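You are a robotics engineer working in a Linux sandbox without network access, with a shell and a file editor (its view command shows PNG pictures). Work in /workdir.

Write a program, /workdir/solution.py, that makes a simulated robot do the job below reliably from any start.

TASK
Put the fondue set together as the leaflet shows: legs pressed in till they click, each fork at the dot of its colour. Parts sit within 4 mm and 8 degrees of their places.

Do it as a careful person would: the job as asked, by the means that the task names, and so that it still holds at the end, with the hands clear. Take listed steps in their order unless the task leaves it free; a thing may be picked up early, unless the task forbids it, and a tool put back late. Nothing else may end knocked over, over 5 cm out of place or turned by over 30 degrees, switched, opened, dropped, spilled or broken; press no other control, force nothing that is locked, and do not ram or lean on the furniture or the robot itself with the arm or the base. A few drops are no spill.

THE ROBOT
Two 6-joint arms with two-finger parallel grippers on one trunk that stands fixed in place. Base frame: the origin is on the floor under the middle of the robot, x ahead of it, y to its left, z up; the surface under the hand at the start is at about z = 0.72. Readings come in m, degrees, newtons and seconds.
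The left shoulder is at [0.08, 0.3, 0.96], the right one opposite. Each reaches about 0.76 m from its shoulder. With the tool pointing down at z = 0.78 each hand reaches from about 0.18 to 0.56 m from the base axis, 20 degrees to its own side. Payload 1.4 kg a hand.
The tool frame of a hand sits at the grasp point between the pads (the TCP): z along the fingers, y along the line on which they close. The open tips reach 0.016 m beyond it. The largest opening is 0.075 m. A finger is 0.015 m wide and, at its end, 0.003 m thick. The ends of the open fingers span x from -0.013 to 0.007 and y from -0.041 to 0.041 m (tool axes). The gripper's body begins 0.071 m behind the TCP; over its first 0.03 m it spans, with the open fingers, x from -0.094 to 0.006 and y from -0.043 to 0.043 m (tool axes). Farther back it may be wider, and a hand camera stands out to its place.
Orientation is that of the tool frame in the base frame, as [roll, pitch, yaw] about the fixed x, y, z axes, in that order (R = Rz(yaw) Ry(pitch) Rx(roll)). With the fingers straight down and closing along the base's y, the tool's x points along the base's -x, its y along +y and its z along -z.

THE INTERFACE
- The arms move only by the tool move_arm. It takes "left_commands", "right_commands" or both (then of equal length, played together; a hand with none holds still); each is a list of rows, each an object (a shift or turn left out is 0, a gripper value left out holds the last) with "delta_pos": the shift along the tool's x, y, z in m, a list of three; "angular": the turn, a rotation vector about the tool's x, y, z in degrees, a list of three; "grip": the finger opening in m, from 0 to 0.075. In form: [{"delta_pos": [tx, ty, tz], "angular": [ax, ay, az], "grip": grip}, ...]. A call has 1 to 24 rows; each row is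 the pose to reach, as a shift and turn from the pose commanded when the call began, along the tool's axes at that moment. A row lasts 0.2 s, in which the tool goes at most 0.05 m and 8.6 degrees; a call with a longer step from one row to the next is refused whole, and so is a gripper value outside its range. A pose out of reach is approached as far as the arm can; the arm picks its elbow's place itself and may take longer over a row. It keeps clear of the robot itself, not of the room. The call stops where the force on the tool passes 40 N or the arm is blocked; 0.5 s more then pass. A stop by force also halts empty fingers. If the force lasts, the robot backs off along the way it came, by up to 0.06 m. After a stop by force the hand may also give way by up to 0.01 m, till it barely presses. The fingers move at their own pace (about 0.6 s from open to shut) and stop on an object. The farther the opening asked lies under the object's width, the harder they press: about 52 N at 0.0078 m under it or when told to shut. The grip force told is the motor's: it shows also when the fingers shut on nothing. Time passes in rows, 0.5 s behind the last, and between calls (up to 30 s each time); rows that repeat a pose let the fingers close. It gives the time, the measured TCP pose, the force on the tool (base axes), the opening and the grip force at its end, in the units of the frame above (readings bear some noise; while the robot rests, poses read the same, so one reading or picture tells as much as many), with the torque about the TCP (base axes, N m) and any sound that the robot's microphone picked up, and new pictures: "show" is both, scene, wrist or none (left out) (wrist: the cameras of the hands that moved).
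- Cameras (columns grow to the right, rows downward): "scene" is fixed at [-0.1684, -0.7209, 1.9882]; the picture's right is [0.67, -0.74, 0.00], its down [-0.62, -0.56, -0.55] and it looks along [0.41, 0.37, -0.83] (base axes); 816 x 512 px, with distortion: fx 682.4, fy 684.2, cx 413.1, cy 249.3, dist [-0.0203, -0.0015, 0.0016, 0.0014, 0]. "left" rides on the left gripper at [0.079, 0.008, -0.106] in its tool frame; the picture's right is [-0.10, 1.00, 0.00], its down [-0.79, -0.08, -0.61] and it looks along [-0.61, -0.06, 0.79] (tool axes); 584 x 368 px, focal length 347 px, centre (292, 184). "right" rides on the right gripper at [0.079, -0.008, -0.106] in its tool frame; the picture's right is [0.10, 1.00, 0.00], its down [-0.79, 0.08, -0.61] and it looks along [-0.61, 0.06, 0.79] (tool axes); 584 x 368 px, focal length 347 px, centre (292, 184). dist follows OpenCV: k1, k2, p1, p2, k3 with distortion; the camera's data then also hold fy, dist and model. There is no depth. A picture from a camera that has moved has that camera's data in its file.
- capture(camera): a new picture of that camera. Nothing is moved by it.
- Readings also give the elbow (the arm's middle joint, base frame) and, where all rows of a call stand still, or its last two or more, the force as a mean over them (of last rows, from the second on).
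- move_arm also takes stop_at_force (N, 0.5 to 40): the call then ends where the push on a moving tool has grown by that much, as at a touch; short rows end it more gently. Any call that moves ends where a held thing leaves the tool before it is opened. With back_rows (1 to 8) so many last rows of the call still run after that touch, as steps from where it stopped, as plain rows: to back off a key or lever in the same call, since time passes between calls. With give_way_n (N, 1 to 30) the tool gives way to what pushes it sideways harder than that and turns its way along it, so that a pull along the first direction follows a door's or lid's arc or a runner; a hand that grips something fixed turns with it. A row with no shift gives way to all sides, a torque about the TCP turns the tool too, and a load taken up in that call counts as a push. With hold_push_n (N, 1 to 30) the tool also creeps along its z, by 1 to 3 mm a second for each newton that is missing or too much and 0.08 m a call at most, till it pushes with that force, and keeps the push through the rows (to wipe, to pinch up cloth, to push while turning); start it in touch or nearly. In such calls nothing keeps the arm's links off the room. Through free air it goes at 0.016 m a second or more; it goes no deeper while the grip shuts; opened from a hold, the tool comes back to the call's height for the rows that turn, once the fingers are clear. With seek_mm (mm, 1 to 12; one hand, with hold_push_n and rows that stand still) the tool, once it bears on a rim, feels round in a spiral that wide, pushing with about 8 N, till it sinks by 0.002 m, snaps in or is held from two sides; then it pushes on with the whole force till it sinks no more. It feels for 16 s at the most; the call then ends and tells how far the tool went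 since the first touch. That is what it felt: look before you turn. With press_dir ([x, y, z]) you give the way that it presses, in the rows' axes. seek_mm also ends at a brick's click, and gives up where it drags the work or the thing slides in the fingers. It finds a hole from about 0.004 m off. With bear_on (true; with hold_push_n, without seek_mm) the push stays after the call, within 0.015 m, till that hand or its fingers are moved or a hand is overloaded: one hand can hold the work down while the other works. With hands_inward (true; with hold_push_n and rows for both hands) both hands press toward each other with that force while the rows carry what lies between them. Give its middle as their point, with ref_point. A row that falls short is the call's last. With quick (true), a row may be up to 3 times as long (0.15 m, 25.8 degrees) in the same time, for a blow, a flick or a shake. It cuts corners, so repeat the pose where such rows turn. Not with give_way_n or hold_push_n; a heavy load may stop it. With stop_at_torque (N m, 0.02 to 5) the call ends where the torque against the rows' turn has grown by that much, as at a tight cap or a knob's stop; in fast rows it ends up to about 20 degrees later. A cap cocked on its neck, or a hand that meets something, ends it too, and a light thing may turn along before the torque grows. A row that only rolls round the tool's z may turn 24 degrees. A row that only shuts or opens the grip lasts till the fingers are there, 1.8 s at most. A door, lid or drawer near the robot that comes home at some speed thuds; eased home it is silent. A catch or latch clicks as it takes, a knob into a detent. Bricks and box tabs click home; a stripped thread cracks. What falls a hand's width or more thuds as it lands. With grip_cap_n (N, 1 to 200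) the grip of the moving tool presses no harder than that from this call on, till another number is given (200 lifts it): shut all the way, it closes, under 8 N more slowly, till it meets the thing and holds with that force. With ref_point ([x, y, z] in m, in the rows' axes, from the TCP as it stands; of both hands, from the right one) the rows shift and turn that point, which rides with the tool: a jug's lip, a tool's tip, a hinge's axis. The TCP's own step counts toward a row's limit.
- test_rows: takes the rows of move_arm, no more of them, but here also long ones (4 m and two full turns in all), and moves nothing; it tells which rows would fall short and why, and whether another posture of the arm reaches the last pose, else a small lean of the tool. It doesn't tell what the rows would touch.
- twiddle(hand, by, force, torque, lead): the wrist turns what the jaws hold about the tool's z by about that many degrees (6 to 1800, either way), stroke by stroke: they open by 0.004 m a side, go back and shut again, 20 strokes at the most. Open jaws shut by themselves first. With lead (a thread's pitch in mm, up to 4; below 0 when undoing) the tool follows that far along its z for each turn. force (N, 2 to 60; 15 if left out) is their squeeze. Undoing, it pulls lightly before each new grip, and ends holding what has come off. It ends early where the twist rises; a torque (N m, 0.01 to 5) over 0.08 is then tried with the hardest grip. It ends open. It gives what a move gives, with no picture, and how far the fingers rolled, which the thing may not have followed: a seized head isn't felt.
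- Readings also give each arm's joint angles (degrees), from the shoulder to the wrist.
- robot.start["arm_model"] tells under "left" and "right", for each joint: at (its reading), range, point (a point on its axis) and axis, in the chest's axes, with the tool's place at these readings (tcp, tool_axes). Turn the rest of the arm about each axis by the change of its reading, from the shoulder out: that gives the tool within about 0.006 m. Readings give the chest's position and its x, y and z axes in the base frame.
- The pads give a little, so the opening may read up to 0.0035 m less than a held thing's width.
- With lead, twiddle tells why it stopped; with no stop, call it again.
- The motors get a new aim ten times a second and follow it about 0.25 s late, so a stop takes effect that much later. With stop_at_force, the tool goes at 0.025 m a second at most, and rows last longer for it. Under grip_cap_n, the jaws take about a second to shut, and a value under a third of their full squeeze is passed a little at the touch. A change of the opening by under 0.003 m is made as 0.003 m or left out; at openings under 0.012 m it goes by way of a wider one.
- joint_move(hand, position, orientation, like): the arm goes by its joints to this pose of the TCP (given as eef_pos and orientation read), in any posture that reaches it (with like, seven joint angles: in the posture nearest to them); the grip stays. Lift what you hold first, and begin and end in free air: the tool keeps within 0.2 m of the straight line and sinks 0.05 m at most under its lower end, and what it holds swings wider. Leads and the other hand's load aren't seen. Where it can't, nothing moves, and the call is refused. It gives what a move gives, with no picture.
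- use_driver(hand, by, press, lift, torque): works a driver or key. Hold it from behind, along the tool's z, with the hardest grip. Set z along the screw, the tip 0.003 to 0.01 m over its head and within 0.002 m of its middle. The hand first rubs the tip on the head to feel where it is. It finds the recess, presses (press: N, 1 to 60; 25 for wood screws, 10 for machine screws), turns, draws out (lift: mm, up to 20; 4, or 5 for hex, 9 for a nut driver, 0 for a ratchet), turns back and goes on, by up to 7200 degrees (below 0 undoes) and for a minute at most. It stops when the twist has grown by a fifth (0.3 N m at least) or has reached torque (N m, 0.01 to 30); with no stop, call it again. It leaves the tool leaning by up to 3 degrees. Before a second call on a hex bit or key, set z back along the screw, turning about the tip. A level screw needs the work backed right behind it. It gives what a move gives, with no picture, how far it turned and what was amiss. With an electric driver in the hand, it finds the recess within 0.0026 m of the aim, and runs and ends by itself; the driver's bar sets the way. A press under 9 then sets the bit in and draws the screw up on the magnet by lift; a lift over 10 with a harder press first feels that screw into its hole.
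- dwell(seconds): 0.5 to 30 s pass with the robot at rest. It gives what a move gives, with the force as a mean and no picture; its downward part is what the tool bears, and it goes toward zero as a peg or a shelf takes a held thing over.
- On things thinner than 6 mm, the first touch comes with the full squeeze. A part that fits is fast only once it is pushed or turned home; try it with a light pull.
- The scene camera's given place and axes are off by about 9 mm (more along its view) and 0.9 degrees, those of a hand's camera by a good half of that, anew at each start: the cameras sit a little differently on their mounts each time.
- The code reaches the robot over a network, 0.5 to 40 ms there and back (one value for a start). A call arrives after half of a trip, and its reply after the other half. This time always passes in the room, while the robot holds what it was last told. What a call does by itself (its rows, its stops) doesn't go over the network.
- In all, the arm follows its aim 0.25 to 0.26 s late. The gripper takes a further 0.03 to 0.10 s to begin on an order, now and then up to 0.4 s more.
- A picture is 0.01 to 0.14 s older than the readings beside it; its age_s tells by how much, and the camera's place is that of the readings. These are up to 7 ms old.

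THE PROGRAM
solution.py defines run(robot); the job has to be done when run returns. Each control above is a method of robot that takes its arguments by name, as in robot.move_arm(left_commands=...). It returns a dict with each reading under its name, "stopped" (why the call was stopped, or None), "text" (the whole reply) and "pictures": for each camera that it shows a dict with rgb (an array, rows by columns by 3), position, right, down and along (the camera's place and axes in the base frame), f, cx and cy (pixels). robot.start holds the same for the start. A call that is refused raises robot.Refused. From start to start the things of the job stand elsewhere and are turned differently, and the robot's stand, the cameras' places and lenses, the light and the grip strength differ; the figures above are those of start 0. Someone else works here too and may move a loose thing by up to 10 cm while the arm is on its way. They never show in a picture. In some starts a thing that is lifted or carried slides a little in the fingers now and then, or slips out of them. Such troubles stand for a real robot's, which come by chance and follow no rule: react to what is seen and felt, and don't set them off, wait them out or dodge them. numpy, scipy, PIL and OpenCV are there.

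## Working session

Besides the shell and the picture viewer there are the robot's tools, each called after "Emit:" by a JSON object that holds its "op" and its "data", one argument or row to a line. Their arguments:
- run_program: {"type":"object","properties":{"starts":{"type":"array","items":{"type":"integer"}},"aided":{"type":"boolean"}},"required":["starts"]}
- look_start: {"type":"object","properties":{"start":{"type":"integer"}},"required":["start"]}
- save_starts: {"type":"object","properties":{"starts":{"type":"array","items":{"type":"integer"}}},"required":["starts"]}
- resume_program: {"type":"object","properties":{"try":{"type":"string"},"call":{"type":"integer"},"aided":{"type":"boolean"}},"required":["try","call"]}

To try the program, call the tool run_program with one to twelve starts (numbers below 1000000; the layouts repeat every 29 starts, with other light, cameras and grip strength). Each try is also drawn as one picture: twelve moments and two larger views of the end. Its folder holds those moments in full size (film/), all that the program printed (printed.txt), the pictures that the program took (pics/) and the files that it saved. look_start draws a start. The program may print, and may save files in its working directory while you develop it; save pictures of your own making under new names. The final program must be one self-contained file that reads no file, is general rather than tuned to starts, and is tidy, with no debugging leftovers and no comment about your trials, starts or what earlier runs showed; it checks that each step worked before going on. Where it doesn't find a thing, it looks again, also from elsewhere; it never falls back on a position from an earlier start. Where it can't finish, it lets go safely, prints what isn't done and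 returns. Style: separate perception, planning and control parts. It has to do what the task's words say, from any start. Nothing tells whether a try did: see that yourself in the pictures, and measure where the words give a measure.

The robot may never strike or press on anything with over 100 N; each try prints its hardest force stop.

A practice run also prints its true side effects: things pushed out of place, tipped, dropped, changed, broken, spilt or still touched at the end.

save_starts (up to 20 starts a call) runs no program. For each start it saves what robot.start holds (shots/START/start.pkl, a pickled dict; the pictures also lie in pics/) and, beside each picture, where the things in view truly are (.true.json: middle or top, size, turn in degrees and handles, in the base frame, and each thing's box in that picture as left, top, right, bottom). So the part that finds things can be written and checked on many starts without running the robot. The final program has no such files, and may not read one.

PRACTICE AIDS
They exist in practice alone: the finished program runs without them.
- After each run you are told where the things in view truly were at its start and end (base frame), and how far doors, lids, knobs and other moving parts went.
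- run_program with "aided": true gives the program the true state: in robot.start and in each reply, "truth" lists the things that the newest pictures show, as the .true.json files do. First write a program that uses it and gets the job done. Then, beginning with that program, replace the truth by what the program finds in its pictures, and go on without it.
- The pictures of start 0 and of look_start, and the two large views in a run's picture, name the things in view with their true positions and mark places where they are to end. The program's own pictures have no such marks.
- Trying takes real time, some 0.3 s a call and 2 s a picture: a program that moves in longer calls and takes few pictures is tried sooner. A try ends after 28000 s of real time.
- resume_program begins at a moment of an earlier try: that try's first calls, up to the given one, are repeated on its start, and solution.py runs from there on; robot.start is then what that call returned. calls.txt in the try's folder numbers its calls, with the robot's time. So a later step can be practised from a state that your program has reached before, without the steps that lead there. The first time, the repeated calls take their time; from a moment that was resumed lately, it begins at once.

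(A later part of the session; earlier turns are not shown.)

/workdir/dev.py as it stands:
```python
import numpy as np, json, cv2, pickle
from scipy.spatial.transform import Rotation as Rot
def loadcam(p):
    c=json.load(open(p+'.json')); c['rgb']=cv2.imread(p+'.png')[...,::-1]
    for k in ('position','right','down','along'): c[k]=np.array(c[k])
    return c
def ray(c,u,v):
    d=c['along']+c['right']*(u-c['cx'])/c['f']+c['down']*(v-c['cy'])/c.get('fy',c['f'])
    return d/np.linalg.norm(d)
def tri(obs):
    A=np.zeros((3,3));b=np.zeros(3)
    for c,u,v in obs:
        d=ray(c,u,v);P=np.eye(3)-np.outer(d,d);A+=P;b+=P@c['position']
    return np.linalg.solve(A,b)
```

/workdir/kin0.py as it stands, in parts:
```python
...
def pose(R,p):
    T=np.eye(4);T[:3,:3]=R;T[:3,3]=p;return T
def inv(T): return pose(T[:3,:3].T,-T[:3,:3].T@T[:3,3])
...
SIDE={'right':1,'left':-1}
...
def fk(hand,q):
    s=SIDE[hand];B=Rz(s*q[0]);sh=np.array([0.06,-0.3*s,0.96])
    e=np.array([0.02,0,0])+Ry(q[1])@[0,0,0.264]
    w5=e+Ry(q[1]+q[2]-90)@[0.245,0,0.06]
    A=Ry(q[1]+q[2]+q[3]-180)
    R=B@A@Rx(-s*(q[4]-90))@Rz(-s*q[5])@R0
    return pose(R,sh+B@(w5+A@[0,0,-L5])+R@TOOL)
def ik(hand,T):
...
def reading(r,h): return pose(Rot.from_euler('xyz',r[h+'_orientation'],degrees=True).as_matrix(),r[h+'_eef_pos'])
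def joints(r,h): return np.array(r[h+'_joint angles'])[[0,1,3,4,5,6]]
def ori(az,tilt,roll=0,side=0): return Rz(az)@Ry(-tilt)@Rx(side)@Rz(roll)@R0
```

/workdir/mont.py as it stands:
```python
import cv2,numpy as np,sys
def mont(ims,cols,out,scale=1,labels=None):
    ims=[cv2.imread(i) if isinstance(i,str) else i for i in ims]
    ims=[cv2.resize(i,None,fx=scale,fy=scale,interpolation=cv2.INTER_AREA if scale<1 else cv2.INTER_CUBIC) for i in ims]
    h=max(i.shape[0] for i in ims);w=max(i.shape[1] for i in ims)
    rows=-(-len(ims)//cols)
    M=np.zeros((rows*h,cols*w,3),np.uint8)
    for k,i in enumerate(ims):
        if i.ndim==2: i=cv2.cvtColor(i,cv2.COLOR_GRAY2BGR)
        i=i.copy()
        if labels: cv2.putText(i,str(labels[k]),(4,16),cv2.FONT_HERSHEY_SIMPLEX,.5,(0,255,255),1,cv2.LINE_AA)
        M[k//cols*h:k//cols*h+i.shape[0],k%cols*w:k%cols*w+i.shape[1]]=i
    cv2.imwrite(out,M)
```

```bash
cd /workdir; cat >> dev.py <<'E'
def proj(c,P):
    P=np.atleast_2d(P)-c['position']
    z=P@c['along'];x=P@c['right']/z;y=P@c['down']/z
    if 'dist' in c:
        k1,k2,p1,p2,k3=c['dist'];r=x*x+y*y;g=1+k1*r+k2*r*r
        x,y=x*g+2*p1*x*y+p2*(r+2*x*x),y*g+p1*(r+2*y*y)+2*p2*x*y
    return np.c_[c['cx']+c['f']*x,c['cy']+c.get('fy',c['f'])*y]
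E
cat > solution.py <<'E'
import sys,time;sys.path.insert(0,'/workdir')
from kin0 import *
import pickle
np.set_printoptions(precision=4,suppress=True,linewidth=150)
def rv(R): return Rot.from_matrix(R).as_rotvec(degrees=True)
class A:
    def __init__(s,robot): s.robot=robot;s.r=robot.start;s.log=[];s.cmd={h:reading(s.r,h) for h in SIDE}
    def path(s,h,Ts,grip=None,**kw):
        for i in range(0,len(Ts),24):
            rows=[]
            for T in Ts[i:i+24]:
                D=inv(s.cmd[h])@T
                rows.append(dict(delta_pos=D[:3,3].tolist(),angular=rv(D[:3,:3]).tolist(),**({} if grip is None else dict(grip=grip))))
            s.r=s.robot.move_arm(**{h+'_commands':rows},**kw);s.cmd[h]=T
            if s.r['stopped']: print('STOP',s.r['stopped'])
    def go(s,h,T,grip=None,**kw):
        q0,q1=ik(h,s.cmd[h]),ik(h,T)
        if q1 is None: print('no ik',T[:3,3]);return False
        n=1
        while True:
            Ts=[fk(h,q0+(q1-q0)*k/n) for k in range(n+1)]
            if all(np.linalg.norm((inv(a)@b)[:3,3])<.045 and np.linalg.norm(rv((inv(a)@b)[:3,:3]))<8 for a,b in zip(Ts,Ts[1:])): break
            n+=1
        s.path(h,Ts[1:],grip,**kw)
        M=reading(s.r,h);print(h,'t',s.r['t'],'err',(M[:3,3]-T[:3,3])*1000,rv(M[:3,:3]@T[:3,:3].T).round(1),'F',s.r[h+'_force'])
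        return True
    def shot(s,h):
        t=time.time();r=s.robot.capture(camera=h);s.log.append((h,{k:v for k,v in s.r.items() if k!='pictures'},r['pictures'][h]));return r
def run(robot):
    a=A(robot);t0=time.time()
    B=np.array([0.385,-0.11,0.75])
    rng=np.random.default_rng(0)
    for h in ('right','left'):
        home=a.cmd[h];n=0
        while n<18:
            az=rng.uniform(-50,60) if h=='right' else rng.uniform(-100,-10)
            R=ori(az,rng.uniform(-20,35),0,rng.uniform(-15,15))
            look=R@[-0.42,0,0.9]
            tgt=B+[rng.uniform(-.1,.1),rng.uniform(-.1,.1),0]
            cam=tgt-look*rng.uniform(.25,.45)
            T=pose(R,cam-R@[.079,0,-.106])
            if T[2,3]<.92 or ik(h,T) is None: continue
            a.go(h,T);a.shot(h);n+=1
        a.go(h,pose(ori(-40*SIDE[h],0),[.25,-.5*SIDE[h],1.0]))
    for g in (.075,.06,.045,.03,.015,0):
        a.path('left',[a.cmd['left']]*3,g);a.shot('left');print(a.r['left_finger_gap'])
    print(a.r['text'])
    a.shot('scene')
    print('real',time.time()-t0)
    pickle.dump(a.log,open('log.pkl','wb'))
E
```

```text
(no output)
```

Emit:
{"op": "run_program", "data": {
  "starts": [0,29]
}}

```text
start 0: the program ran to its end; ended at 77 s after 87 calls; force stops 0; side effects: none; picture: runs/005_start0/film.png
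truly, at the start (base frame, m): fondue base middle [0.385, -0.11, 0.799], turned -90.0 degrees; fondue burner middle [0.51, -0.31, 0.744], turned -90.0 degrees; fuel tin middle [0.197, -0.213, 0.745], turned -84.0 degrees; burner cover middle [0.42, -0.31, 0.742], turned -90.0 degrees; flame snuffer middle [0.33, -0.31, 0.742], turned -90.0 degrees; pot ring middle [0.292, -0.425, 0.736], turned -90.0 degrees; fondue pot middle [0.35, 0.298, 0.767], turned 92.0 degrees; splash guard middle [0.47, -0.43, 0.741], turned -90.0 degrees; sauce cup middle [0.262, 0.135, 0.746], turned 100.0 degrees; sauce cup middle [0.195, 0.043, 0.744], turned 1.0 degrees; sauce cup middle [0.415, 0.185, 0.746], turned -96.0 degrees; red fondue fork middle [0.363, -0.537, 0.835], turned -90.0 degrees; orange fondue fork middle [0.255, -0.537, 0.835], turned -90.0 degrees; yellow fondue fork middle [0.435, -0.537, 0.835], turned -90.0 degrees; green fondue fork middle [0.291, -0.537, 0.835], turned -90.0 degrees; blue fondue fork middle [0.399, -0.537, 0.835], turned -90.0 degrees
truly, at the end (base frame, m): fondue base middle [0.385, -0.11, 0.799], turned -90.0 degrees; fondue burner middle [0.51, -0.31, 0.744], turned -90.0 degrees; fuel tin middle [0.197, -0.213, 0.745], turned -84.0 degrees; burner cover middle [0.42, -0.31, 0.742], turned -90.0 degrees; flame snuffer middle [0.33, -0.31, 0.742], turned -90.0 degrees; pot ring middle [0.292, -0.425, 0.736], turned -90.0 degrees; fondue pot middle [0.35, 0.298, 0.767], turned 92.0 degrees; splash guard middle [0.47, -0.43, 0.741], turned -90.0 degrees; sauce cup middle [0.262, 0.135, 0.746], turned 100.0 degrees; sauce cup middle [0.195, 0.043, 0.744], turned 1.0 degrees; sauce cup middle [0.415, 0.185, 0.746], turned -96.0 degrees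; sauce cup middle [0.661, 0.008, 0.737], turned 0.0 degrees; red fondue fork middle [0.363, -0.537, 0.835], turned -90.0 degrees; orange fondue fork middle [0.255, -0.537, 0.835], turned -90.0 degrees; yellow fondue fork middle [0.435, -0.537, 0.835], turned -90.0 degrees; green fondue fork middle [0.291, -0.537, 0.835], turned -90.0 degrees
66  29.7987] [-20.6 -16.5  -7.2] F [2.4, 2.4, 1.0]
right t 35.8 err [-26.2 209.4  60.8] [-20.2 -12.3  26.9] F [1.0, -0.3, 0.8]
left t 38.0 err [-2.3858  2.1765 -0.3291] [ 0.3 -0.1  0. ] F [-1.2, 1.9, -1.8]
left t 39.3 err [ 0.4425 -0.2073  0.5031] [-0.3  0.3 -0.3] F [-2.1, 4.0, -1.6]
left t 40.5 err [-0.2718  3.1179 -1.4198] [-0.1  0.2 -0.2] F [0.4, -1.1, -0.9]
left t 41.9 err [-3.1425 -1.1635  1.4867] [0.  0.1 0.1] F [0.2, -2.3, 1.4]
left t 44.1 err [-0.1639  0.9867  1.6337] [-0.2 -0.4  0.2] F [-1.3, 0.9, 0.0]
left t 45.9 err [-1.1103  0.8509 -0.0192] [ 0.5 -0.1 -0.1] F [-2.9, 2.8, -1.6]
left t 47.5 err [-1.5961 -1.6327 -0.3749] [-0.3  0.   0.1] F [0.2, -0.3, 0.3]
left t 48.6 err [-3.427   0.3853 -0.3619] [-0.3 -0.1 -0.4] F [-2.0, 1.6, -1.0]
left t 49.8 err [-2.4799 -1.83   -1.116 ] [-0.   0.1 -0.6] F [0.7, -0.3, -0.9]
left t 51.0 err [-1.7485  1.0645  0.5716] [ 0.1 -0.3  0.7] F [0.1, -0.2, 0.0]
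left t 52.6 err [-2.72   -0.3608 -0.2196] [-0.4  0.2  0.3] F [-0.5, 1.0, 0.6]
left t 53.8 err [-3.7232  0.9302 -1.8744] [0.1 0.2 0.3] F [0.9, -2.6, -0.1]
left t 55.1 err [-1.4     3.0053  0.9906] [ 0.2 -0.   0.3] F [2.7, -0.9, 0.8]
left t 56.3 err [-3.8369 -0.2383 -2.7249] [ 0.2  0.3 -0.2] F [-0.4, -0.3, -0.2]
left t 58.1 err [-0.0212 -1.4028 -1.0299] [-0.1  0.2 -0.5] F [0.0, 1.7, -1.2]
left t 59.3 err [-0.8363 -0.234   0.5607] [-0.6  0.3 -0.2] F [-1.4, 2.7, -0.7]
left t 61.3 err [0.0193 1.2889 0.422 ] [ 0.2 -0.   0.4] F [-2.9, 2.2, -0.9]
left t 63.8 err [-0.3174 -0.7787 -1.5627] [ 0.1  0.3 -0.3] F [0.0, 2.2, -1.3]
left t 68.6 err [ 0.  -0.5  0.2] [0.2 0.2 0.1] F [1.6, 1.2, -0.4]
0.0751
0.06
0.0449
0.0299
0.0151
0.0
t: 76.6
left_eef_pos: [0.2497, 0.4988, 1.0008]
left_orientation: [179.8, 0.0, -140.0]
left_force: [0.0, -0.3, -0.2]
left_mean force: [0.01, 0.35, 0.01]
left_wrist_torque: [0.01, 0.01, 0.02]
left_finger_gap: 0.0
left_grip_force: 40.3
left_joint angles: [-45.4, 10.3, 0.0, 88.6, 81.1, 90.2, -5.4]
left_elbow: [0.1069, 0.3479, 1.2199]
right_eef_pos: [0.2233, -0.2906, 1.0608]
right_orientation: [-167.1, 19.6, 169.1]
right_force: [-0.9, -0.2, -0.2]
right_mean force: [0.02, -0.04, 0.11]
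right_wrist_torque: [-0.01, 0.01, 0.01]
right_finger_gap: 0.0751
right_grip_force: 0.1
right_joint angles: [17.1, -22.9, 0.0, 103.9, 87.6, 110.5, 28.2]
right_elbow: [-0.0189, -0.3241, 1.2031]
left joints allow a turn about the tool's z of: [120.0, -130.0]
chest position: [0.0, -0.0002, 0.96]
chest axes: [[1.0, 0.0, 0.0], [0.0, 1.0, 0.0], [0.0, 0.0, 1.0]]
real 72.08688282966614

start 29: the program ran to its end; ended at 77 s after 87 calls; force stops 0; side effects: none; picture: runs/005_start29/film.png
truly, at the start (base frame, m): fondue base middle [0.385, -0.11, 0.799], turned -90.0 degrees; fondue burner middle [0.51, -0.31, 0.744], turned -90.0 degrees; burner cover middle [0.42, -0.31, 0.742], turned -90.0 degrees; flame snuffer middle [0.33, -0.31, 0.742], turned -90.0 degrees; pot ring middle [0.293, -0.425, 0.736], turned -90.0 degrees; fondue pot middle [0.35, 0.298, 0.767], turned 92.0 degrees; splash guard middle [0.47, -0.43, 0.741], turned -90.0 degrees; sauce cup middle [0.262, 0.135, 0.746], turned 100.0 degrees; sauce cup middle [0.195, 0.043, 0.744], turned 1.0 degrees; sauce cup middle [0.415, 0.185, 0.746], turned -96.0 degrees; red fondue fork middle [0.363, -0.537, 0.835], turned -90.0 degrees; orange fondue fork middle [0.255, -0.537, 0.835], turned -90.0 degrees; yellow fondue fork middle [0.435, -0.537, 0.835], turned -90.0 degrees; green fondue fork middle [0.291, -0.537, 0.835], turned -90.0 degrees; blue fondue fork middle [0.399, -0.537, 0.835], turned -90.0 degrees; white fondue fork middle [0.327, -0.537, 0.835], turned -90.0 degrees
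truly, at the end (base frame, m): fondue base middle [0.385, -0.11, 0.799], turned -90.0 degrees; fondue burner middle [0.51, -0.31, 0.744], turned -90.0 degrees; fuel tin middle [0.197, -0.213, 0.745], turned -84.0 degrees; burner cover middle [0.42, -0.31, 0.742], turned -90.0 degrees; flame snuffer middle [0.33, -0.31, 0.742], turned -90.0 degrees; pot ring middle [0.293, -0.425, 0.736], turned -90.0 degrees; fondue pot middle [0.35, 0.298, 0.767], turned 92.0 degrees; splash guard middle [0.47, -0.43, 0.741], turned -90.0 degrees; sauce cup middle [0.262, 0.135, 0.746], turned 100.0 degrees; sauce cup middle [0.415, 0.185, 0.746], turned -96.0 degrees; sauce cup middle [0.661, 0.008, 0.737], turned 0.0 degrees; red fondue fork middle [0.363, -0.537, 0.835], turned -90.0 degrees; orange fondue fork middle [0.255, -0.537, 0.835], turned -90.0 degrees; yellow fondue fork middle [0.435, -0.537, 0.835], turned -90.0 degrees; green fondue fork middle [0.291, -0.537, 0.835], turned -90.0 degrees; blue fondue fork middle [0.399, -0.537, 0.835], turned -90.0 degrees
6 132.1166  29.4987] [-18.6 -17.5  -5.1] F [0.6, 0.3, -0.6]
right t 36.7 err [-89.9 148.9  53.3] [-18.7 -17.7  -4.8] F [-0.5, -0.7, -0.6]
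left t 38.8 err [-2.7858  1.1765 -0.4291] [ 0.4 -0.1 -0.1] F [0.0, -0.5, 0.4]
left t 40.2 err [0.3425 0.1927 1.1031] [-0.4  0.  -0.3] F [-3.2, 4.1, -0.6]
left t 41.5 err [ 0.8282  0.3179 -2.5198] [ 0.   0.1 -0.2] F [-0.3, 2.2, -1.3]
left t 42.9 err [-0.5425 -1.0635  0.2867] [ 0.1  0.2 -0.1] F [0.5, -1.4, 1.1]
left t 45.1 err [ 2.1361 -0.6133  0.9337] [-0.1 -0.4  0.2] F [-0.7, 1.7, -0.8]
left t 46.8 err [0.1897 2.1509 0.2808] [ 0.  -0.4 -0.2] F [0.4, 0.4, 0.6]
left t 48.4 err [ 1.2039 -1.3327  0.3251] [-0.2  0.   0.2] F [1.8, -1.4, 0.8]
left t 49.6 err [ 1.073  -1.1147  0.3381] [-0.4 -0.1 -0.4] F [-0.6, 0.6, 0.1]
left t 50.7 err [ 2.1201 -1.63   -0.716 ] [-0.2  0.4 -0.4] F [0.6, -0.4, -0.6]
left t 51.9 err [ 0.7515 -1.4355  1.7716] [ 0.1 -0.2  0.3] F [0.2, -1.8, 0.5]
left t 53.5 err [-0.82   -0.5608  1.0804] [-0.2  0.2  0.3] F [-2.2, 3.6, -1.2]
left t 54.6 err [-0.3232  0.1302 -0.7744] [0.2 0.3 0.3] F [2.0, -2.0, 0.7]
left t 56.0 err [-0.7     0.2053  0.1906] [ 0.5 -0.1  0.3] F [1.0, -0.4, 0.6]
left t 57.1 err [-0.8369 -0.3383 -2.0249] [-0.   0.1 -0.4] F [1.0, -1.0, 0.3]
left t 58.9 err [ 0.0788 -1.0028 -0.5299] [-0.2  0.  -0.4] F [1.3, -2.1, 0.2]
left t 60.1 err [-1.3363 -0.034   0.5607] [-0.1  0.2 -0.3] F [-1.0, 2.7, -1.0]
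left t 62.0 err [-1.2807  0.6889 -0.178 ] [ 0.2 -0.   0.2] F [-0.5, 0.9, -0.6]
left t 64.4 err [-0.3174  1.3213 -0.6627] [ 0.1  0.3 -0.4] F [-0.6, 1.4, -0.5]
left t 69.2 err [ 1.6  0.1 -0.9] [0.1 0.1 0.1] F [1.3, 0.7, -0.6]
0.075
0.06
0.045
0.03
0.015
0.0
t: 77.2
left_eef_pos: [0.251, 0.4993, 0.9994]
left_orientation: [180.0, 0.1, -140.0]
left_force: [-0.4, 0.2, 0.5]
left_mean force: [0.35, 0.23, 0.18]
left_wrist_torque: [0.0, -0.05, 0.0]
left_finger_gap: 0.0
left_grip_force: 40.3
left_joint angles: [-45.4, 10.5, 0.0, 88.7, 80.8, 90.0, -5.4]
left_elbow: [0.1077, 0.3481, 1.22]
right_eef_pos: [0.1601, -0.3507, 1.0532]
right_orientation: [-178.0, 25.6, 135.7]
right_force: [0.4, -0.1, 0.3]
right_mean force: [-0.4, -0.37, -0.26]
right_wrist_torque: [-0.02, -0.03, 0.0]
right_finger_gap: 0.075
right_grip_force: 0.1
right_joint angles: [-16.6, -42.0, 0.0, 113.6, 86.3, 103.4, 25.5]
right_elbow: [-0.0901, -0.2551, 1.156]
left joints allow a turn about the tool's z of: [120.0, -130.0]
chest position: [-0.0003, -0.0001, 0.9599]
chest axes: [[1.0, 0.0, 0.0], [0.0, 1.0, 0.0], [0.0, 0.0, 1.0]]
real 74.9506139755249
```

```bash
cd /workdir; head -22 runs/005_start0/printed.txt; head -22 runs/005_start29/printed.txt;  python3 - <<'E'
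import pickle
L=pickle.load(open('runs/005_start0/log.pkl','rb'))
for h,r,p in L[:18]:
    print(r['right_joint angles'],[ (k,r[k]) for k in r if not k.startswith(('left','right','chest','text','t','stopped'))], r['text'].split('right_elbow')[1].split('chest')[0][26:].replace('\n',' ')[:400], r['text'].split('t: ')[0])
E
```

```text
right t 1.6 err [ 0.4559 -0.8775  0.1661] [-0.5 -0.2 -0.3] F [-3.5, -1.2, -1.9]
right t 3.0 err [-2.0454 -0.58    1.3521] [-0.1  0.5  0.4] F [2.0, 0.7, -0.2]
right t 4.2 err [-1.5525 -1.021  -0.8657] [-0.5 -0.  -0.1] F [0.4, -0.2, -0.8]
right t 6.5 err [ 0.2727 -0.2295 -0.4371] [-0.2  0.3  0.2] F [0.5, 0.1, -0.5]
right t 9.3 err [-0.4296  1.3058 -2.0666] [-0.6 -0.3 -0.3] F [-2.5, 0.1, -1.4]
right t 11.5 err [-0.4515 -1.2477 -1.299 ] [-0.   0.3  0.3] F [2.0, 0.8, 0.8]
right t 13.5 err [-2.0367  0.3441  1.2956] [ 0.1  0.5 -0.3] F [0.3, 1.3, 1.3]
right t 14.3 err [49.3275 55.4729 -4.0864] [-2.4 -4.7  6.9] F [-0.7, 0.6, -0.5]
right t 16.1 err [26.4925 62.5794 -4.7159] [-1.7 -4.4  7.4] F [-1.8, -3.7, -0.5]
right t 17.2 err [31.0209 61.3223 -7.2821] [-2.6 -4.6  7.6] F [0.0, 2.5, 0.1]
right t 19.2 err [ 24.9857  59.6469 -10.3612] [-1.8 -4.3  7.5] F [-0.3, -0.7, 0.7]
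right t 21.6 err [11.2868 97.8165 -8.7246] [-12.3 -17.7  -7.4] F [-2.8, -2.3, -0.6]
right t 24.4 err [ 20.0371 120.8226 -32.7069] [-25.5 -10.9  -3. ] F [-0.8, 0.9, 0.6]
right t 27.2 err [ 12.6491 121.7934  -1.7261] [-25.4 -11.1  -3.7] F [-0.5, -0.7, 0.0]
right t 28.8 err [ 10.84   139.8108 -33.5522] [-25.1 -11.   -3.1] F [-0.3, 2.4, 0.6]
right t 30.0 err [-60.001  137.3111 -31.6428] [-19.6 -18.7  -6.4] F [-0.6, -3.6, -1.2]
right t 31.6 err [-27.7175 119.3987 -72.8406] [-20.6 -15.8  -6.8] F [1.2, -2.6, 0.7]
right t 33.6 err [-71.3986 129.1166  29.7987] [-20.6 -16.5  -7.2] F [2.4, 2.4, 1.0]
right t 35.8 err [-26.2 209.4  60.8] [-20.2 -12.3  26.9] F [1.0, -0.3, 0.8]
left t 38.0 err [-2.3858  2.1765 -0.3291] [ 0.3 -0.1  0. ] F [-1.2, 1.9, -1.8]
left t 39.3 err [ 0.4425 -0.2073  0.5031] [-0.3  0.3 -0.3] F [-2.1, 4.0, -1.6]
left t 40.5 err [-0.2718  3.1179 -1.4198] [-0.1  0.2 -0.2] F [0.4, -1.1, -0.9]
right t 1.6 err [-1.8441  0.0225 -0.8339] [-0.4 -0.1 -0.1] F [-4.3, -1.1, -0.9]
right t 2.9 err [-1.7454 -0.28   -1.6479] [0.1 0.5 0.3] F [2.9, 1.9, -0.1]
right t 4.1 err [ 0.0475 -1.521  -0.6657] [-0.4 -0.1 -0.4] F [-2.3, -1.8, -2.9]
right t 6.5 err [-1.4273 -1.2295  0.2629] [-0.3  0.4  0.4] F [-0.4, 1.6, 1.1]
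right t 9.2 err [ 0.9704 -0.9942 -0.8666] [-0.  -0.4 -0.1] F [-2.3, 0.1, -0.6]
right t 11.4 err [ 0.3485  0.1523 -1.699 ] [0.1 0.5 0.2] F [2.3, -0.1, 0.9]
right t 13.4 err [-0.4367  0.6441 -0.0044] [0.2 0.3 0.1] F [0.1, 1.1, 1.0]
right t 14.2 err [50.9275 57.4729 -6.7864] [-2.  -5.1  7.5] F [0.2, 1.6, 1.0]
right t 15.9 err [26.8925 68.9794 -7.6159] [-1.2 -4.8  7.9] F [-2.1, -3.4, -1.1]
right t 17.1 err [31.0209 65.3223 -7.7821] [-2.7 -4.6  7.8] F [0.7, 1.8, 1.1]
right t 19.1 err [ 25.0857  61.4469 -10.1612] [-1.8 -4.5  7.8] F [-0.7, -2.0, -1.0]
right t 21.7 err [ 14.0868  98.3165 -11.0246] [-11.7 -17.2  -6. ] F [-2.3, -2.1, -1.1]
right t 24.4 err [ 21.1371 112.7226 -33.4069] [-23.7 -11.   -2. ] F [1.2, 1.7, 1.1]
right t 27.2 err [ 17.7491 120.3934   1.6739] [-23.7 -11.5  -2.5] F [-2.4, -3.1, -0.3]
right t 28.9 err [ 10.94   132.5108 -29.6522] [-23.4 -11.1  -2. ] F [0.3, 2.1, 0.4]
right t 30.1 err [-51.801  133.5111 -26.4428] [-18.2 -17.9  -5.1] F [-0.9, -2.7, -1.4]
right t 31.6 err [-26.9175 117.3987 -71.8406] [-19.  -17.   -4.6] F [-1.2, 2.2, -0.6]
right t 33.6 err [-64.9986 132.1166  29.4987] [-18.6 -17.5  -5.1] F [0.6, 0.3, -0.6]
right t 36.7 err [-89.9 148.9  53.3] [-18.7 -17.7  -4.8] F [-0.5, -0.7, -0.6]
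left t 38.8 err [-2.7858  1.1765 -0.4291] [ 0.4 -0.1 -0.1] F [0.0, -0.5, 0.4]
left t 40.2 err [0.3425 0.1927 1.1031] [-0.4  0.  -0.3] F [-3.2, 4.1, -0.6]
left t 41.5 err [ 0.8282  0.3179 -2.5198] [ 0.   0.1 -0.2] F [-0.3, 2.2, -1.3]
[15.7, 36.2, 0.0, 58.4, 84.6, 75.6, -1.8] []  right joints allow a turn about the tool's z of: [120.0, -120.0]  
[37.1, 31.7, 0.0, 77.7, 71.8, 100.8, 11.2] [] right joints allow a turn about the tool's z of: [110.0, -130.0]  
[22.1, 30.4, 0.0, 65.9, 85.6, 93.5, 6.8] [] ] right joints allow a turn about the tool's z of: [110.0, -130.0]  
[88.3, -10.2, 0.0, 122.9, 67.2, 122.2, 89.7] [] ] right joints allow a turn about the tool's z of: [20.0, -90.0]  
[16.5, 13.6, 0.0, 85.1, 81.7, 81.2, -38.0] [] right joints allow a turn about the tool's z of: [160.0, -80.0]  
[19.6, -13.0, 0.0, 122.7, 49.4, 92.1, 22.2] [] right joints allow a turn about the tool's z of: [100.0, -150.0]  
[45.0, -30.6, 0.0, 143.0, 33.4, 100.5, -5.5] [] 2] right joints allow a turn about the tool's z of: [130.0, -120.0]  
[42.0, -36.9, 0.0, 143.5, 39.9, 99.4, -5.3] []  right hand out of reach, approached as far as the arm can: row 1 (row 1: the arm would meet the robot's body; short by 0.006 m and 1.0 degrees) right joints allow a turn about the tool's z of: [0.0, -120.0]  
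[54.2, 36.8, 0.0, 61.4, 87.7, 105.9, -0.4] []  right joints allow a turn about the tool's z of: [0.0, -120.0]  
[53.8, 15.3, 0.0, 92.8, 60.8, 102.7, 6.2] [] right joints allow a turn about the tool's z of: [110.0, -130.0]  
[67.1, 27.3, 0.0, 87.1, 66.0, 127.5, 68.9] [] ight joints allow a turn about the tool's z of: [40.0, -190.0]  
[44.9, 39.0, 0.0, 63.9, 87.8, 100.3, 3.0] [] ] right hand out of reach, approached as far as the arm can: row 9 (row 9: joint 4 at its end (1 is at the shoulder); short by 0.004 m and 2.0 degrees) right joints allow a turn about the tool's z of: [120.0, -120.0]  
[91.1, 7.5, 0.0, 124.2, 65.1, 133.0, 85.7] [] ] right hand out of reach, approached as far as the arm can: row 11 (row 11: the arm would meet the robot's body; short by 0.014 m and 7.0 degrees) right joints allow a turn about the tool's z of: [30.0, 0.0]  
[46.4, 25.1, 0.0, 84.5, 56.0, 110.1, -5.4] []  right joints allow a turn about the tool's z of: [130.0, -110.0]  
[68.3, 6.2, 0.0, 108.1, 66.3, 112.0, 52.8] []  right joints allow a turn about the tool's z of: [60.0, -180.0]  
[58.7, 26.9, 0.0, 71.9, 87.6, 109.2, 42.3] []  right hand out of reach, approached as far as the arm can: row 3 (row 3: joint 4 at its end (1 is at the shoulder); short by 0.033 m and 4.0 degrees) right joints allow a turn about the tool's z of: [70.0, -170.0]  
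[85.1, 32.2, 0.0, 93.1, 72.6, 134.7, 64.1] []  right hand out of reach, approached as far as the arm can: row 5 (row 5: the arm would meet the robot's body; short by 0.008 m and 2.0 degrees) right joints allow a turn about the tool's z of: [50.0, 0.0]  
[40.3, 12.9, 0.0, 81.9, 82.0, 105.0, -5.0] []  right joints allow a turn about the tool's z of: [130.0, -110.0]  
```

```bash
cd /workdir; python3 -c "
from mont import *
mont([f'shots/{i}/pics/000_scene.png' for i in (24,23,28,26)],2,'v/a.png',1,[24,23,28,26])
import pickle
L=pickle.load(open('runs/005_start0/log.pkl','rb'))
idx=[0,1,2,4,5,9,18,19,21,23,36,39]
mont([L[i][2]['rgb'][...,::-1] for i in idx],3,'v/b.png',1,idx)
"
```

```text
(no output)
```

View /workdir/v/a.png

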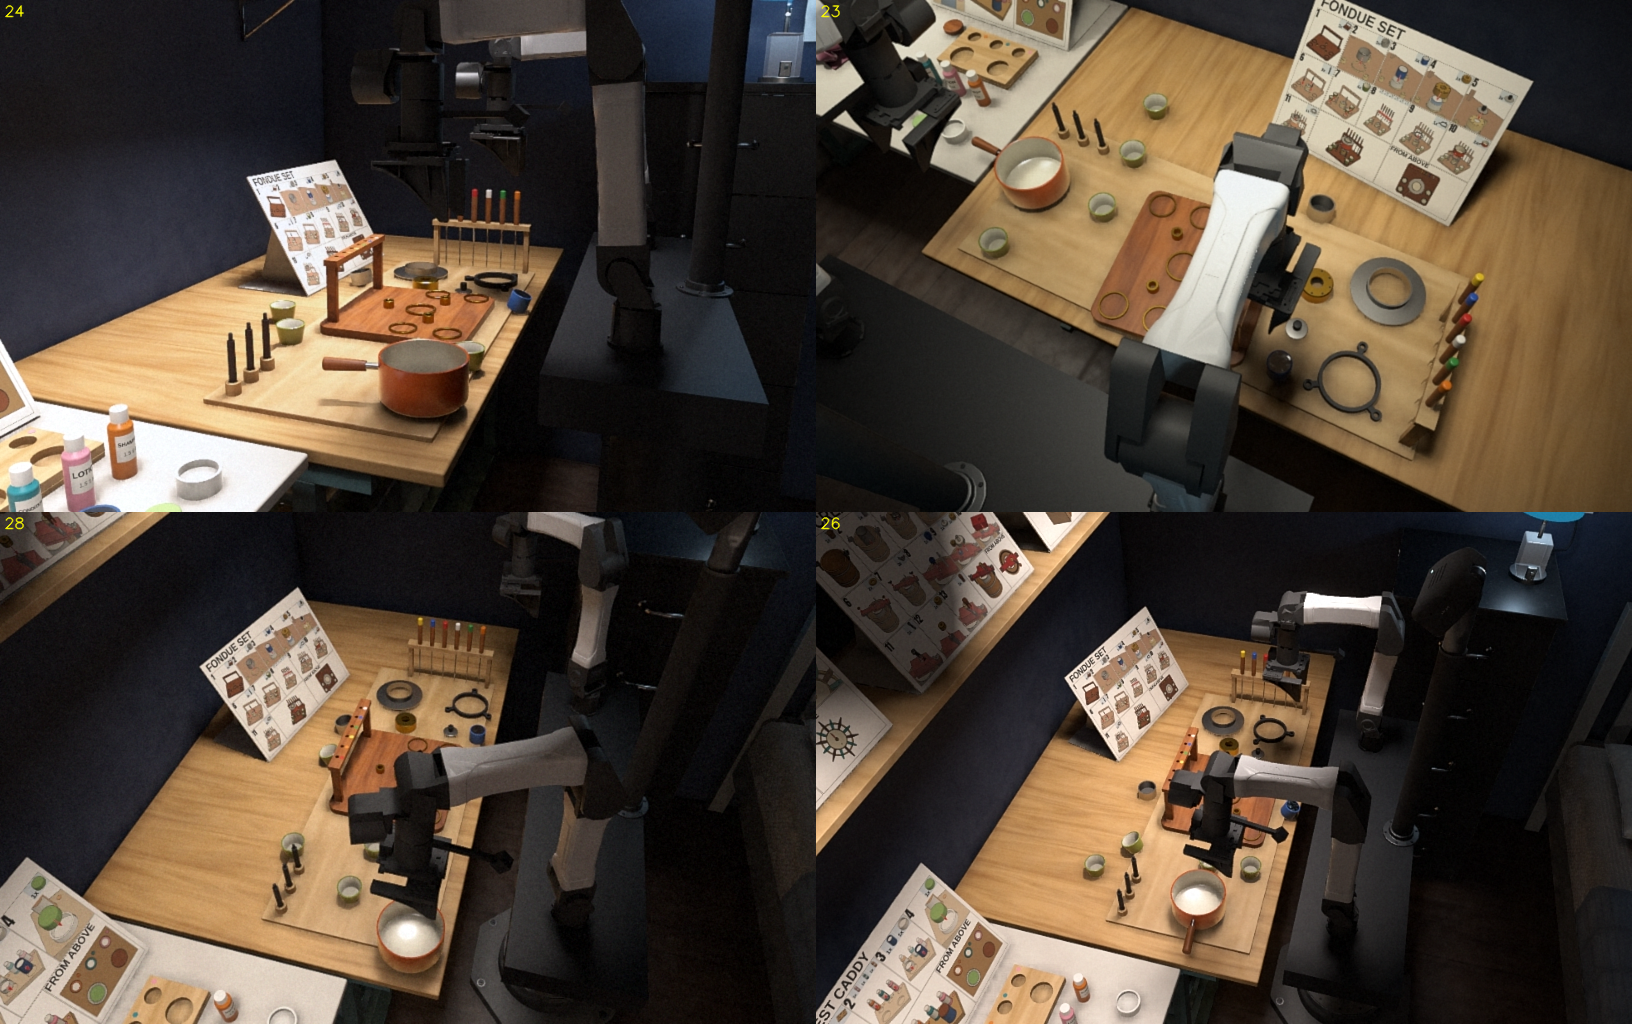

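View /workdir/v/b.png

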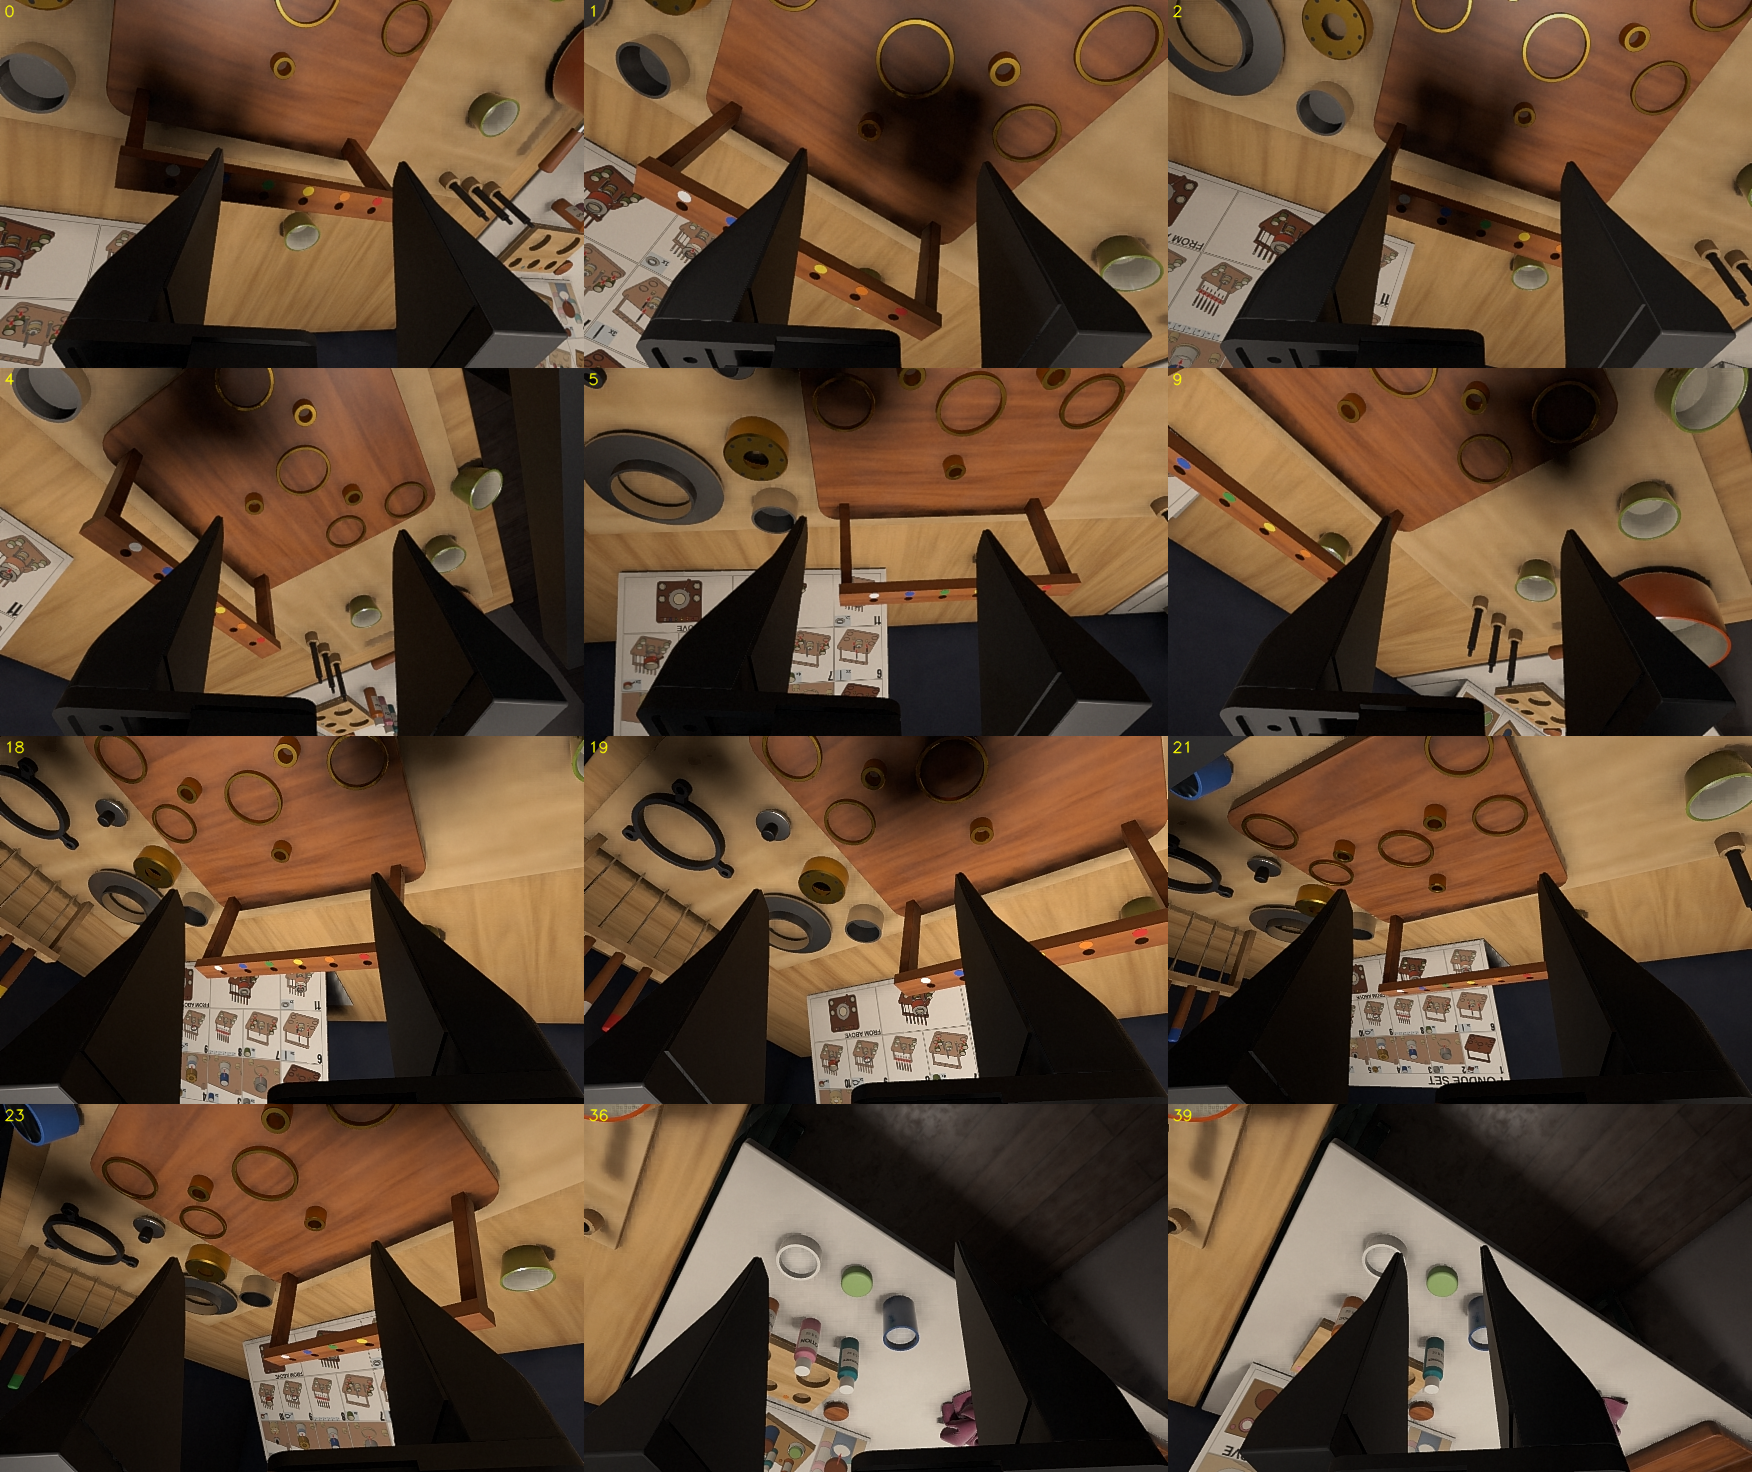

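```bash
cd /workdir; cat > exp0.py <<'E'
import sys,time
from kin0 import *
import pickle
np.set_printoptions(precision=4,suppress=True,linewidth=150)
def rv(R): return Rot.from_matrix(R).as_rotvec(degrees=True)
class A:
    def __init__(s,robot): s.robot=robot;s.r=robot.start;s.log=[];s.cmd={h:reading(s.r,h) for h in SIDE}
    def path(s,h,Ts,grip=None,**kw):
        for i in range(0,len(Ts),24):
            rows=[]
            for T in Ts[i:i+24]:
                D=inv(s.cmd[h])@T
                rows.append(dict(delta_pos=D[:3,3].tolist(),angular=rv(D[:3,:3]).tolist(),**({} if grip is None else dict(grip=grip))))
            s.r=s.robot.move_arm(**{h+'_commands':rows},**kw);s.cmd[h]=T
            if s.r['stopped'] or 'out of reach' in s.r['text']:
                print('STOP',s.r['stopped'],[l for l in s.r['text'].split('\n') if 'reach' in l]);s.cmd[h]=reading(s.r,h);return False
        return True
    def line(s,h,T,step=.04,grip=None,**kw):
        A=s.cmd[h];w=rv(A[:3,:3].T@T[:3,:3]);d=T[:3,3]-A[:3,3]
        n=int(max(np.linalg.norm(d)/step,np.linalg.norm(w)/8))+1
        return s.path(h,[pose(A[:3,:3]@Rot.from_rotvec(w*k/n,degrees=True).as_matrix(),A[:3,3]+d*k/n) for k in range(1,n+1)],grip,**kw)
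    def go(s,h,T,grip=None,**kw):
        q0,q1=ik(h,s.cmd[h]),ik(h,T)
        if q0 is None: q0=joints(s.r,h)
        if q1 is None: print('no ik',T[:3,3]);return False
        n=1
        while True:
            Ts=[fk(h,q0+(q1-q0)*k/n) for k in range(n+1)]
            if all(np.linalg.norm((inv(a)@b)[:3,3])<.045 and np.linalg.norm(rv((inv(a)@b)[:3,:3]))<8 for a,b in zip(Ts,Ts[1:])): break
            n+=1
        return s.path(h,Ts[1:],grip,**kw)
    def shot(s,h,tag=''):
        r=s.robot.capture(camera=h);s.log.append((h,dict({k:v for k,v in s.r.items() if k!='pictures'},tag=tag,truth=r.get('truth')),r['pictures'][h]));return r
    def save(s): pickle.dump(s.log,open('log.pkl','wb'))
def view(tgt,dist,az,tilt,side=0,look=(-0.40,0,0.917)):
    R=ori(az,tilt,0,side);cam=np.array(tgt)-R@look*dist
    return pose(R,cam-R@[.079,0,-.106])
E
cat > solution.py <<'E'
import sys;sys.path.insert(0,'/workdir')
from exp0 import *
def run(robot):
    a=A(robot)
    def tour(h,tag,tgt,vs):
        for v in vs:
            T=view(tgt,*v)
            if a.go(h,T): a.shot(h,tag)
    h='right'
    tour(h,'base',[.415,-.11,.75],[(.3,30,0),(.2,30,0),(.2,0,15),(.2,60,10),(.35,20,-5)])
    tour(h,'base',[.36,-.19,.75],[(.2,10,0),(.2,30,25)])
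    tour(h,'tin',[.3,-.31,.75],[(.2,0,-10),(.18,0,20),(.17,-20,30)])
    tour(h,'snuffer',[.38,-.31,.745],[(.17,0,-10),(.17,-15,10),(.19,-15,32)])
    tour(h,'cover',[.47,-.31,.745],[(.18,0,0),(.18,0,15),(.19,-10,35)])
    tour(h,'burner',[.608,-.306,.74],[(.19,0,10),(.19,0,25),(.19,0,38)])
    tour(h,'guard',[.52,-.425,.74],[(.25,-10,5),(.24,-20,30)])
    tour(h,'ring',[.342,-.425,.735],[(.25,0,-10),(.25,-30,15),(.24,-30,30)])
    a.go(h,pose(ori(-50,20),[.36,-.38,.95]))
    tour(h,'forks',[.36,-.537,.80],[(.28,-60,30),(.28,-90,30)])
    tour(h,'forks',[.39,-.537,.90],[(.25,-60,30),(.25,-30,10)])
    a.go(h,pose(ori(0,20),[.4,-.3,1.0]))
    tour(h,'rail',[.557,-.15,.865],[(.2,15,18),(.2,15,35),(.22,40,25)])
    a.go(h,pose(ori(0,20),[.4,-.4,1.0]))
    h='left'
    tour(h,'pot',[.403,.296,.78],[(.3,0,0),(.26,-30,25),(.3,30,10),(.27,0,40)])
    tour(h,'legs',[.57,.3,.78],[(.24,0,15),(.22,0,35),(.22,-10,45)])
    a.go(h,pose(ori(0,20),[.4,.2,.95]))
    tour(h,'cup',[.365,.105,.75],[(.18,-30,0),(.19,-30,20),(.19,-30,38)])
    tour(h,'base',[.415,-.05,.75],[(.3,-45,10),(.25,-60,20),(.25,-30,20)])
    tour(h,'rail',[.557,-.06,.865],[(.22,-40,30),(.22,-70,40)])
    # the right hand as seen by the left camera
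    a.go('left',pose(ori(-90,50),[.40,.1,.98]))
    for k,(az,tilt,g) in enumerate([(0,0,.075),(0,0,0),(0,45,0),(-90,0,.075),(90,0,.075),(45,20,.075)]):
        a.go('right',pose(ori(az,tilt),[.38,-.2,.88]),g);a.path('right',[a.cmd['right']]*3,g);a.shot('left','hand');a.shot('right','own')
    a.save()
E
```

```text
(no output)
```

Emit:
{"op": "run_program", "data": {
  "starts": [17]
}}

```text
start 17: the program ran to its end; ended at 95 s after 116 calls; force stops 0; side effects: none; picture: runs/006_start17/film.png
truly, at the start (base frame, m): fondue base middle [0.435, -0.11, 0.799], turned -90.0 degrees; fondue burner middle [0.608, -0.306, 0.744], turned 147.0 degrees; fuel tin middle [0.3, -0.31, 0.747], turned -90.0 degrees; burner cover middle [0.47, -0.31, 0.742], turned -90.0 degrees; flame snuffer middle [0.38, -0.31, 0.742], turned -90.0 degrees; pot ring middle [0.342, -0.425, 0.736], turned -90.0 degrees; fondue pot middle [0.403, 0.296, 0.767], turned 127.0 degrees; splash guard middle [0.52, -0.43, 0.741], turned -90.0 degrees; sauce cup middle [0.272, 0.091, 0.746], turned 165.0 degrees; sauce cup middle [0.365, 0.105, 0.746], turned 171.0 degrees; sauce cup middle [0.492, 0.129, 0.746], turned 179.0 degrees; sauce cup middle [0.667, -0.051, 0.737], turned -33.0 degrees; red fondue fork middle [0.413, -0.537, 0.835], turned -90.0 degrees; orange fondue fork middle [0.305, -0.537, 0.835], turned -90.0 degrees; yellow fondue fork middle [0.485, -0.537, 0.835], turned -90.0 degrees; green fondue fork middle [0.341, -0.537, 0.835], turned -90.0 degrees
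truly, at the end (base frame, m): fondue base middle [0.435, -0.11, 0.799], turned -90.0 degrees; fondue burner middle [0.608, -0.306, 0.744], turned 147.0 degrees; fuel tin middle [0.3, -0.31, 0.747], turned -90.0 degrees; burner cover middle [0.47, -0.31, 0.742], turned -90.0 degrees; flame snuffer middle [0.38, -0.31, 0.742], turned -90.0 degrees; pot ring middle [0.342, -0.425, 0.736], turned -90.0 degrees; fondue pot middle [0.403, 0.296, 0.767], turned 127.0 degrees; splash guard middle [0.52, -0.43, 0.741], turned -90.0 degrees; sauce cup middle [0.272, 0.091, 0.746], turned 165.0 degrees; sauce cup middle [0.365, 0.105, 0.746], turned 171.0 degrees; sauce cup middle [0.492, 0.129, 0.746], turned 179.0 degrees; sauce cup middle [0.667, -0.051, 0.737], turned -33.0 degrees; red fondue fork middle [0.413, -0.537, 0.835], turned -90.0 degrees; orange fondue fork middle [0.305, -0.537, 0.835], turned -90.0 degrees; yellow fondue fork middle [0.485, -0.537, 0.835], turned -90.0 degrees; green fondue fork middle [0.341, -0.537, 0.835], turned -90.0 degrees
no ik [ 0.3755 -0.1244  0.9694]
STOP None ["right hand out of reach, approached as far as the arm can: row 3 (row 3: the arm would meet the robot's body; short by 0.004 m and 10.0 degrees)"]
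no ik [ 0.5991 -0.306   0.8077]
```

```bash
cd /workdir; python3 -c "
from mont import *
import pickle,glob
L=pickle.load(open(sorted(glob.glob('runs/*'))[-1]+'/log.pkl','rb'))
print([(i,l[1]['tag']) for i,l in enumerate(L)])
g=lambda x:(255*(x/255.)**.65).astype(np.uint8)
idx=[i for i,l in enumerate(L) if l[1]['tag'] in('tin','snuffer','cover','burner','cup')]
mont([g(L[i][2]['rgb'][...,::-1][:190,180:410][::-1,::-1]) for i in idx],4,'v/a.png',2,idx)
"
```

```text
[(0, 'base'), (1, 'base'), (2, 'base'), (3, 'base'), (4, 'base'), (5, 'base'), (6, 'tin'), (7, 'tin'), (8, 'snuffer'), (9, 'snuffer'), (10, 'snuffer'), (11, 'cover'), (12, 'cover'), (13, 'cover'), (14, 'burner'), (15, 'burner'), (16, 'guard'), (17, 'guard'), (18, 'ring'), (19, 'ring'), (20, 'ring'), (21, 'forks'), (22, 'forks'), (23, 'forks'), (24, 'forks'), (25, 'rail'), (26, 'rail'), (27, 'rail'), (28, 'pot'), (29, 'pot'), (30, 'pot'), (31, 'pot'), (32, 'legs'), (33, 'legs'), (34, 'legs'), (35, 'cup'), (36, 'cup'), (37, 'cup'), (38, 'base'), (39, 'base'), (40, 'base'), (41, 'rail'), (42, 'rail'), (43, 'hand'), (44, 'own'), (45, 'hand'), (46, 'own'), (47, 'hand'), (48, 'own'), (49, 'hand'), (50, 'own'), (51, 'hand'), (52, 'own'), (53, 'hand'), (54, 'own')]
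```

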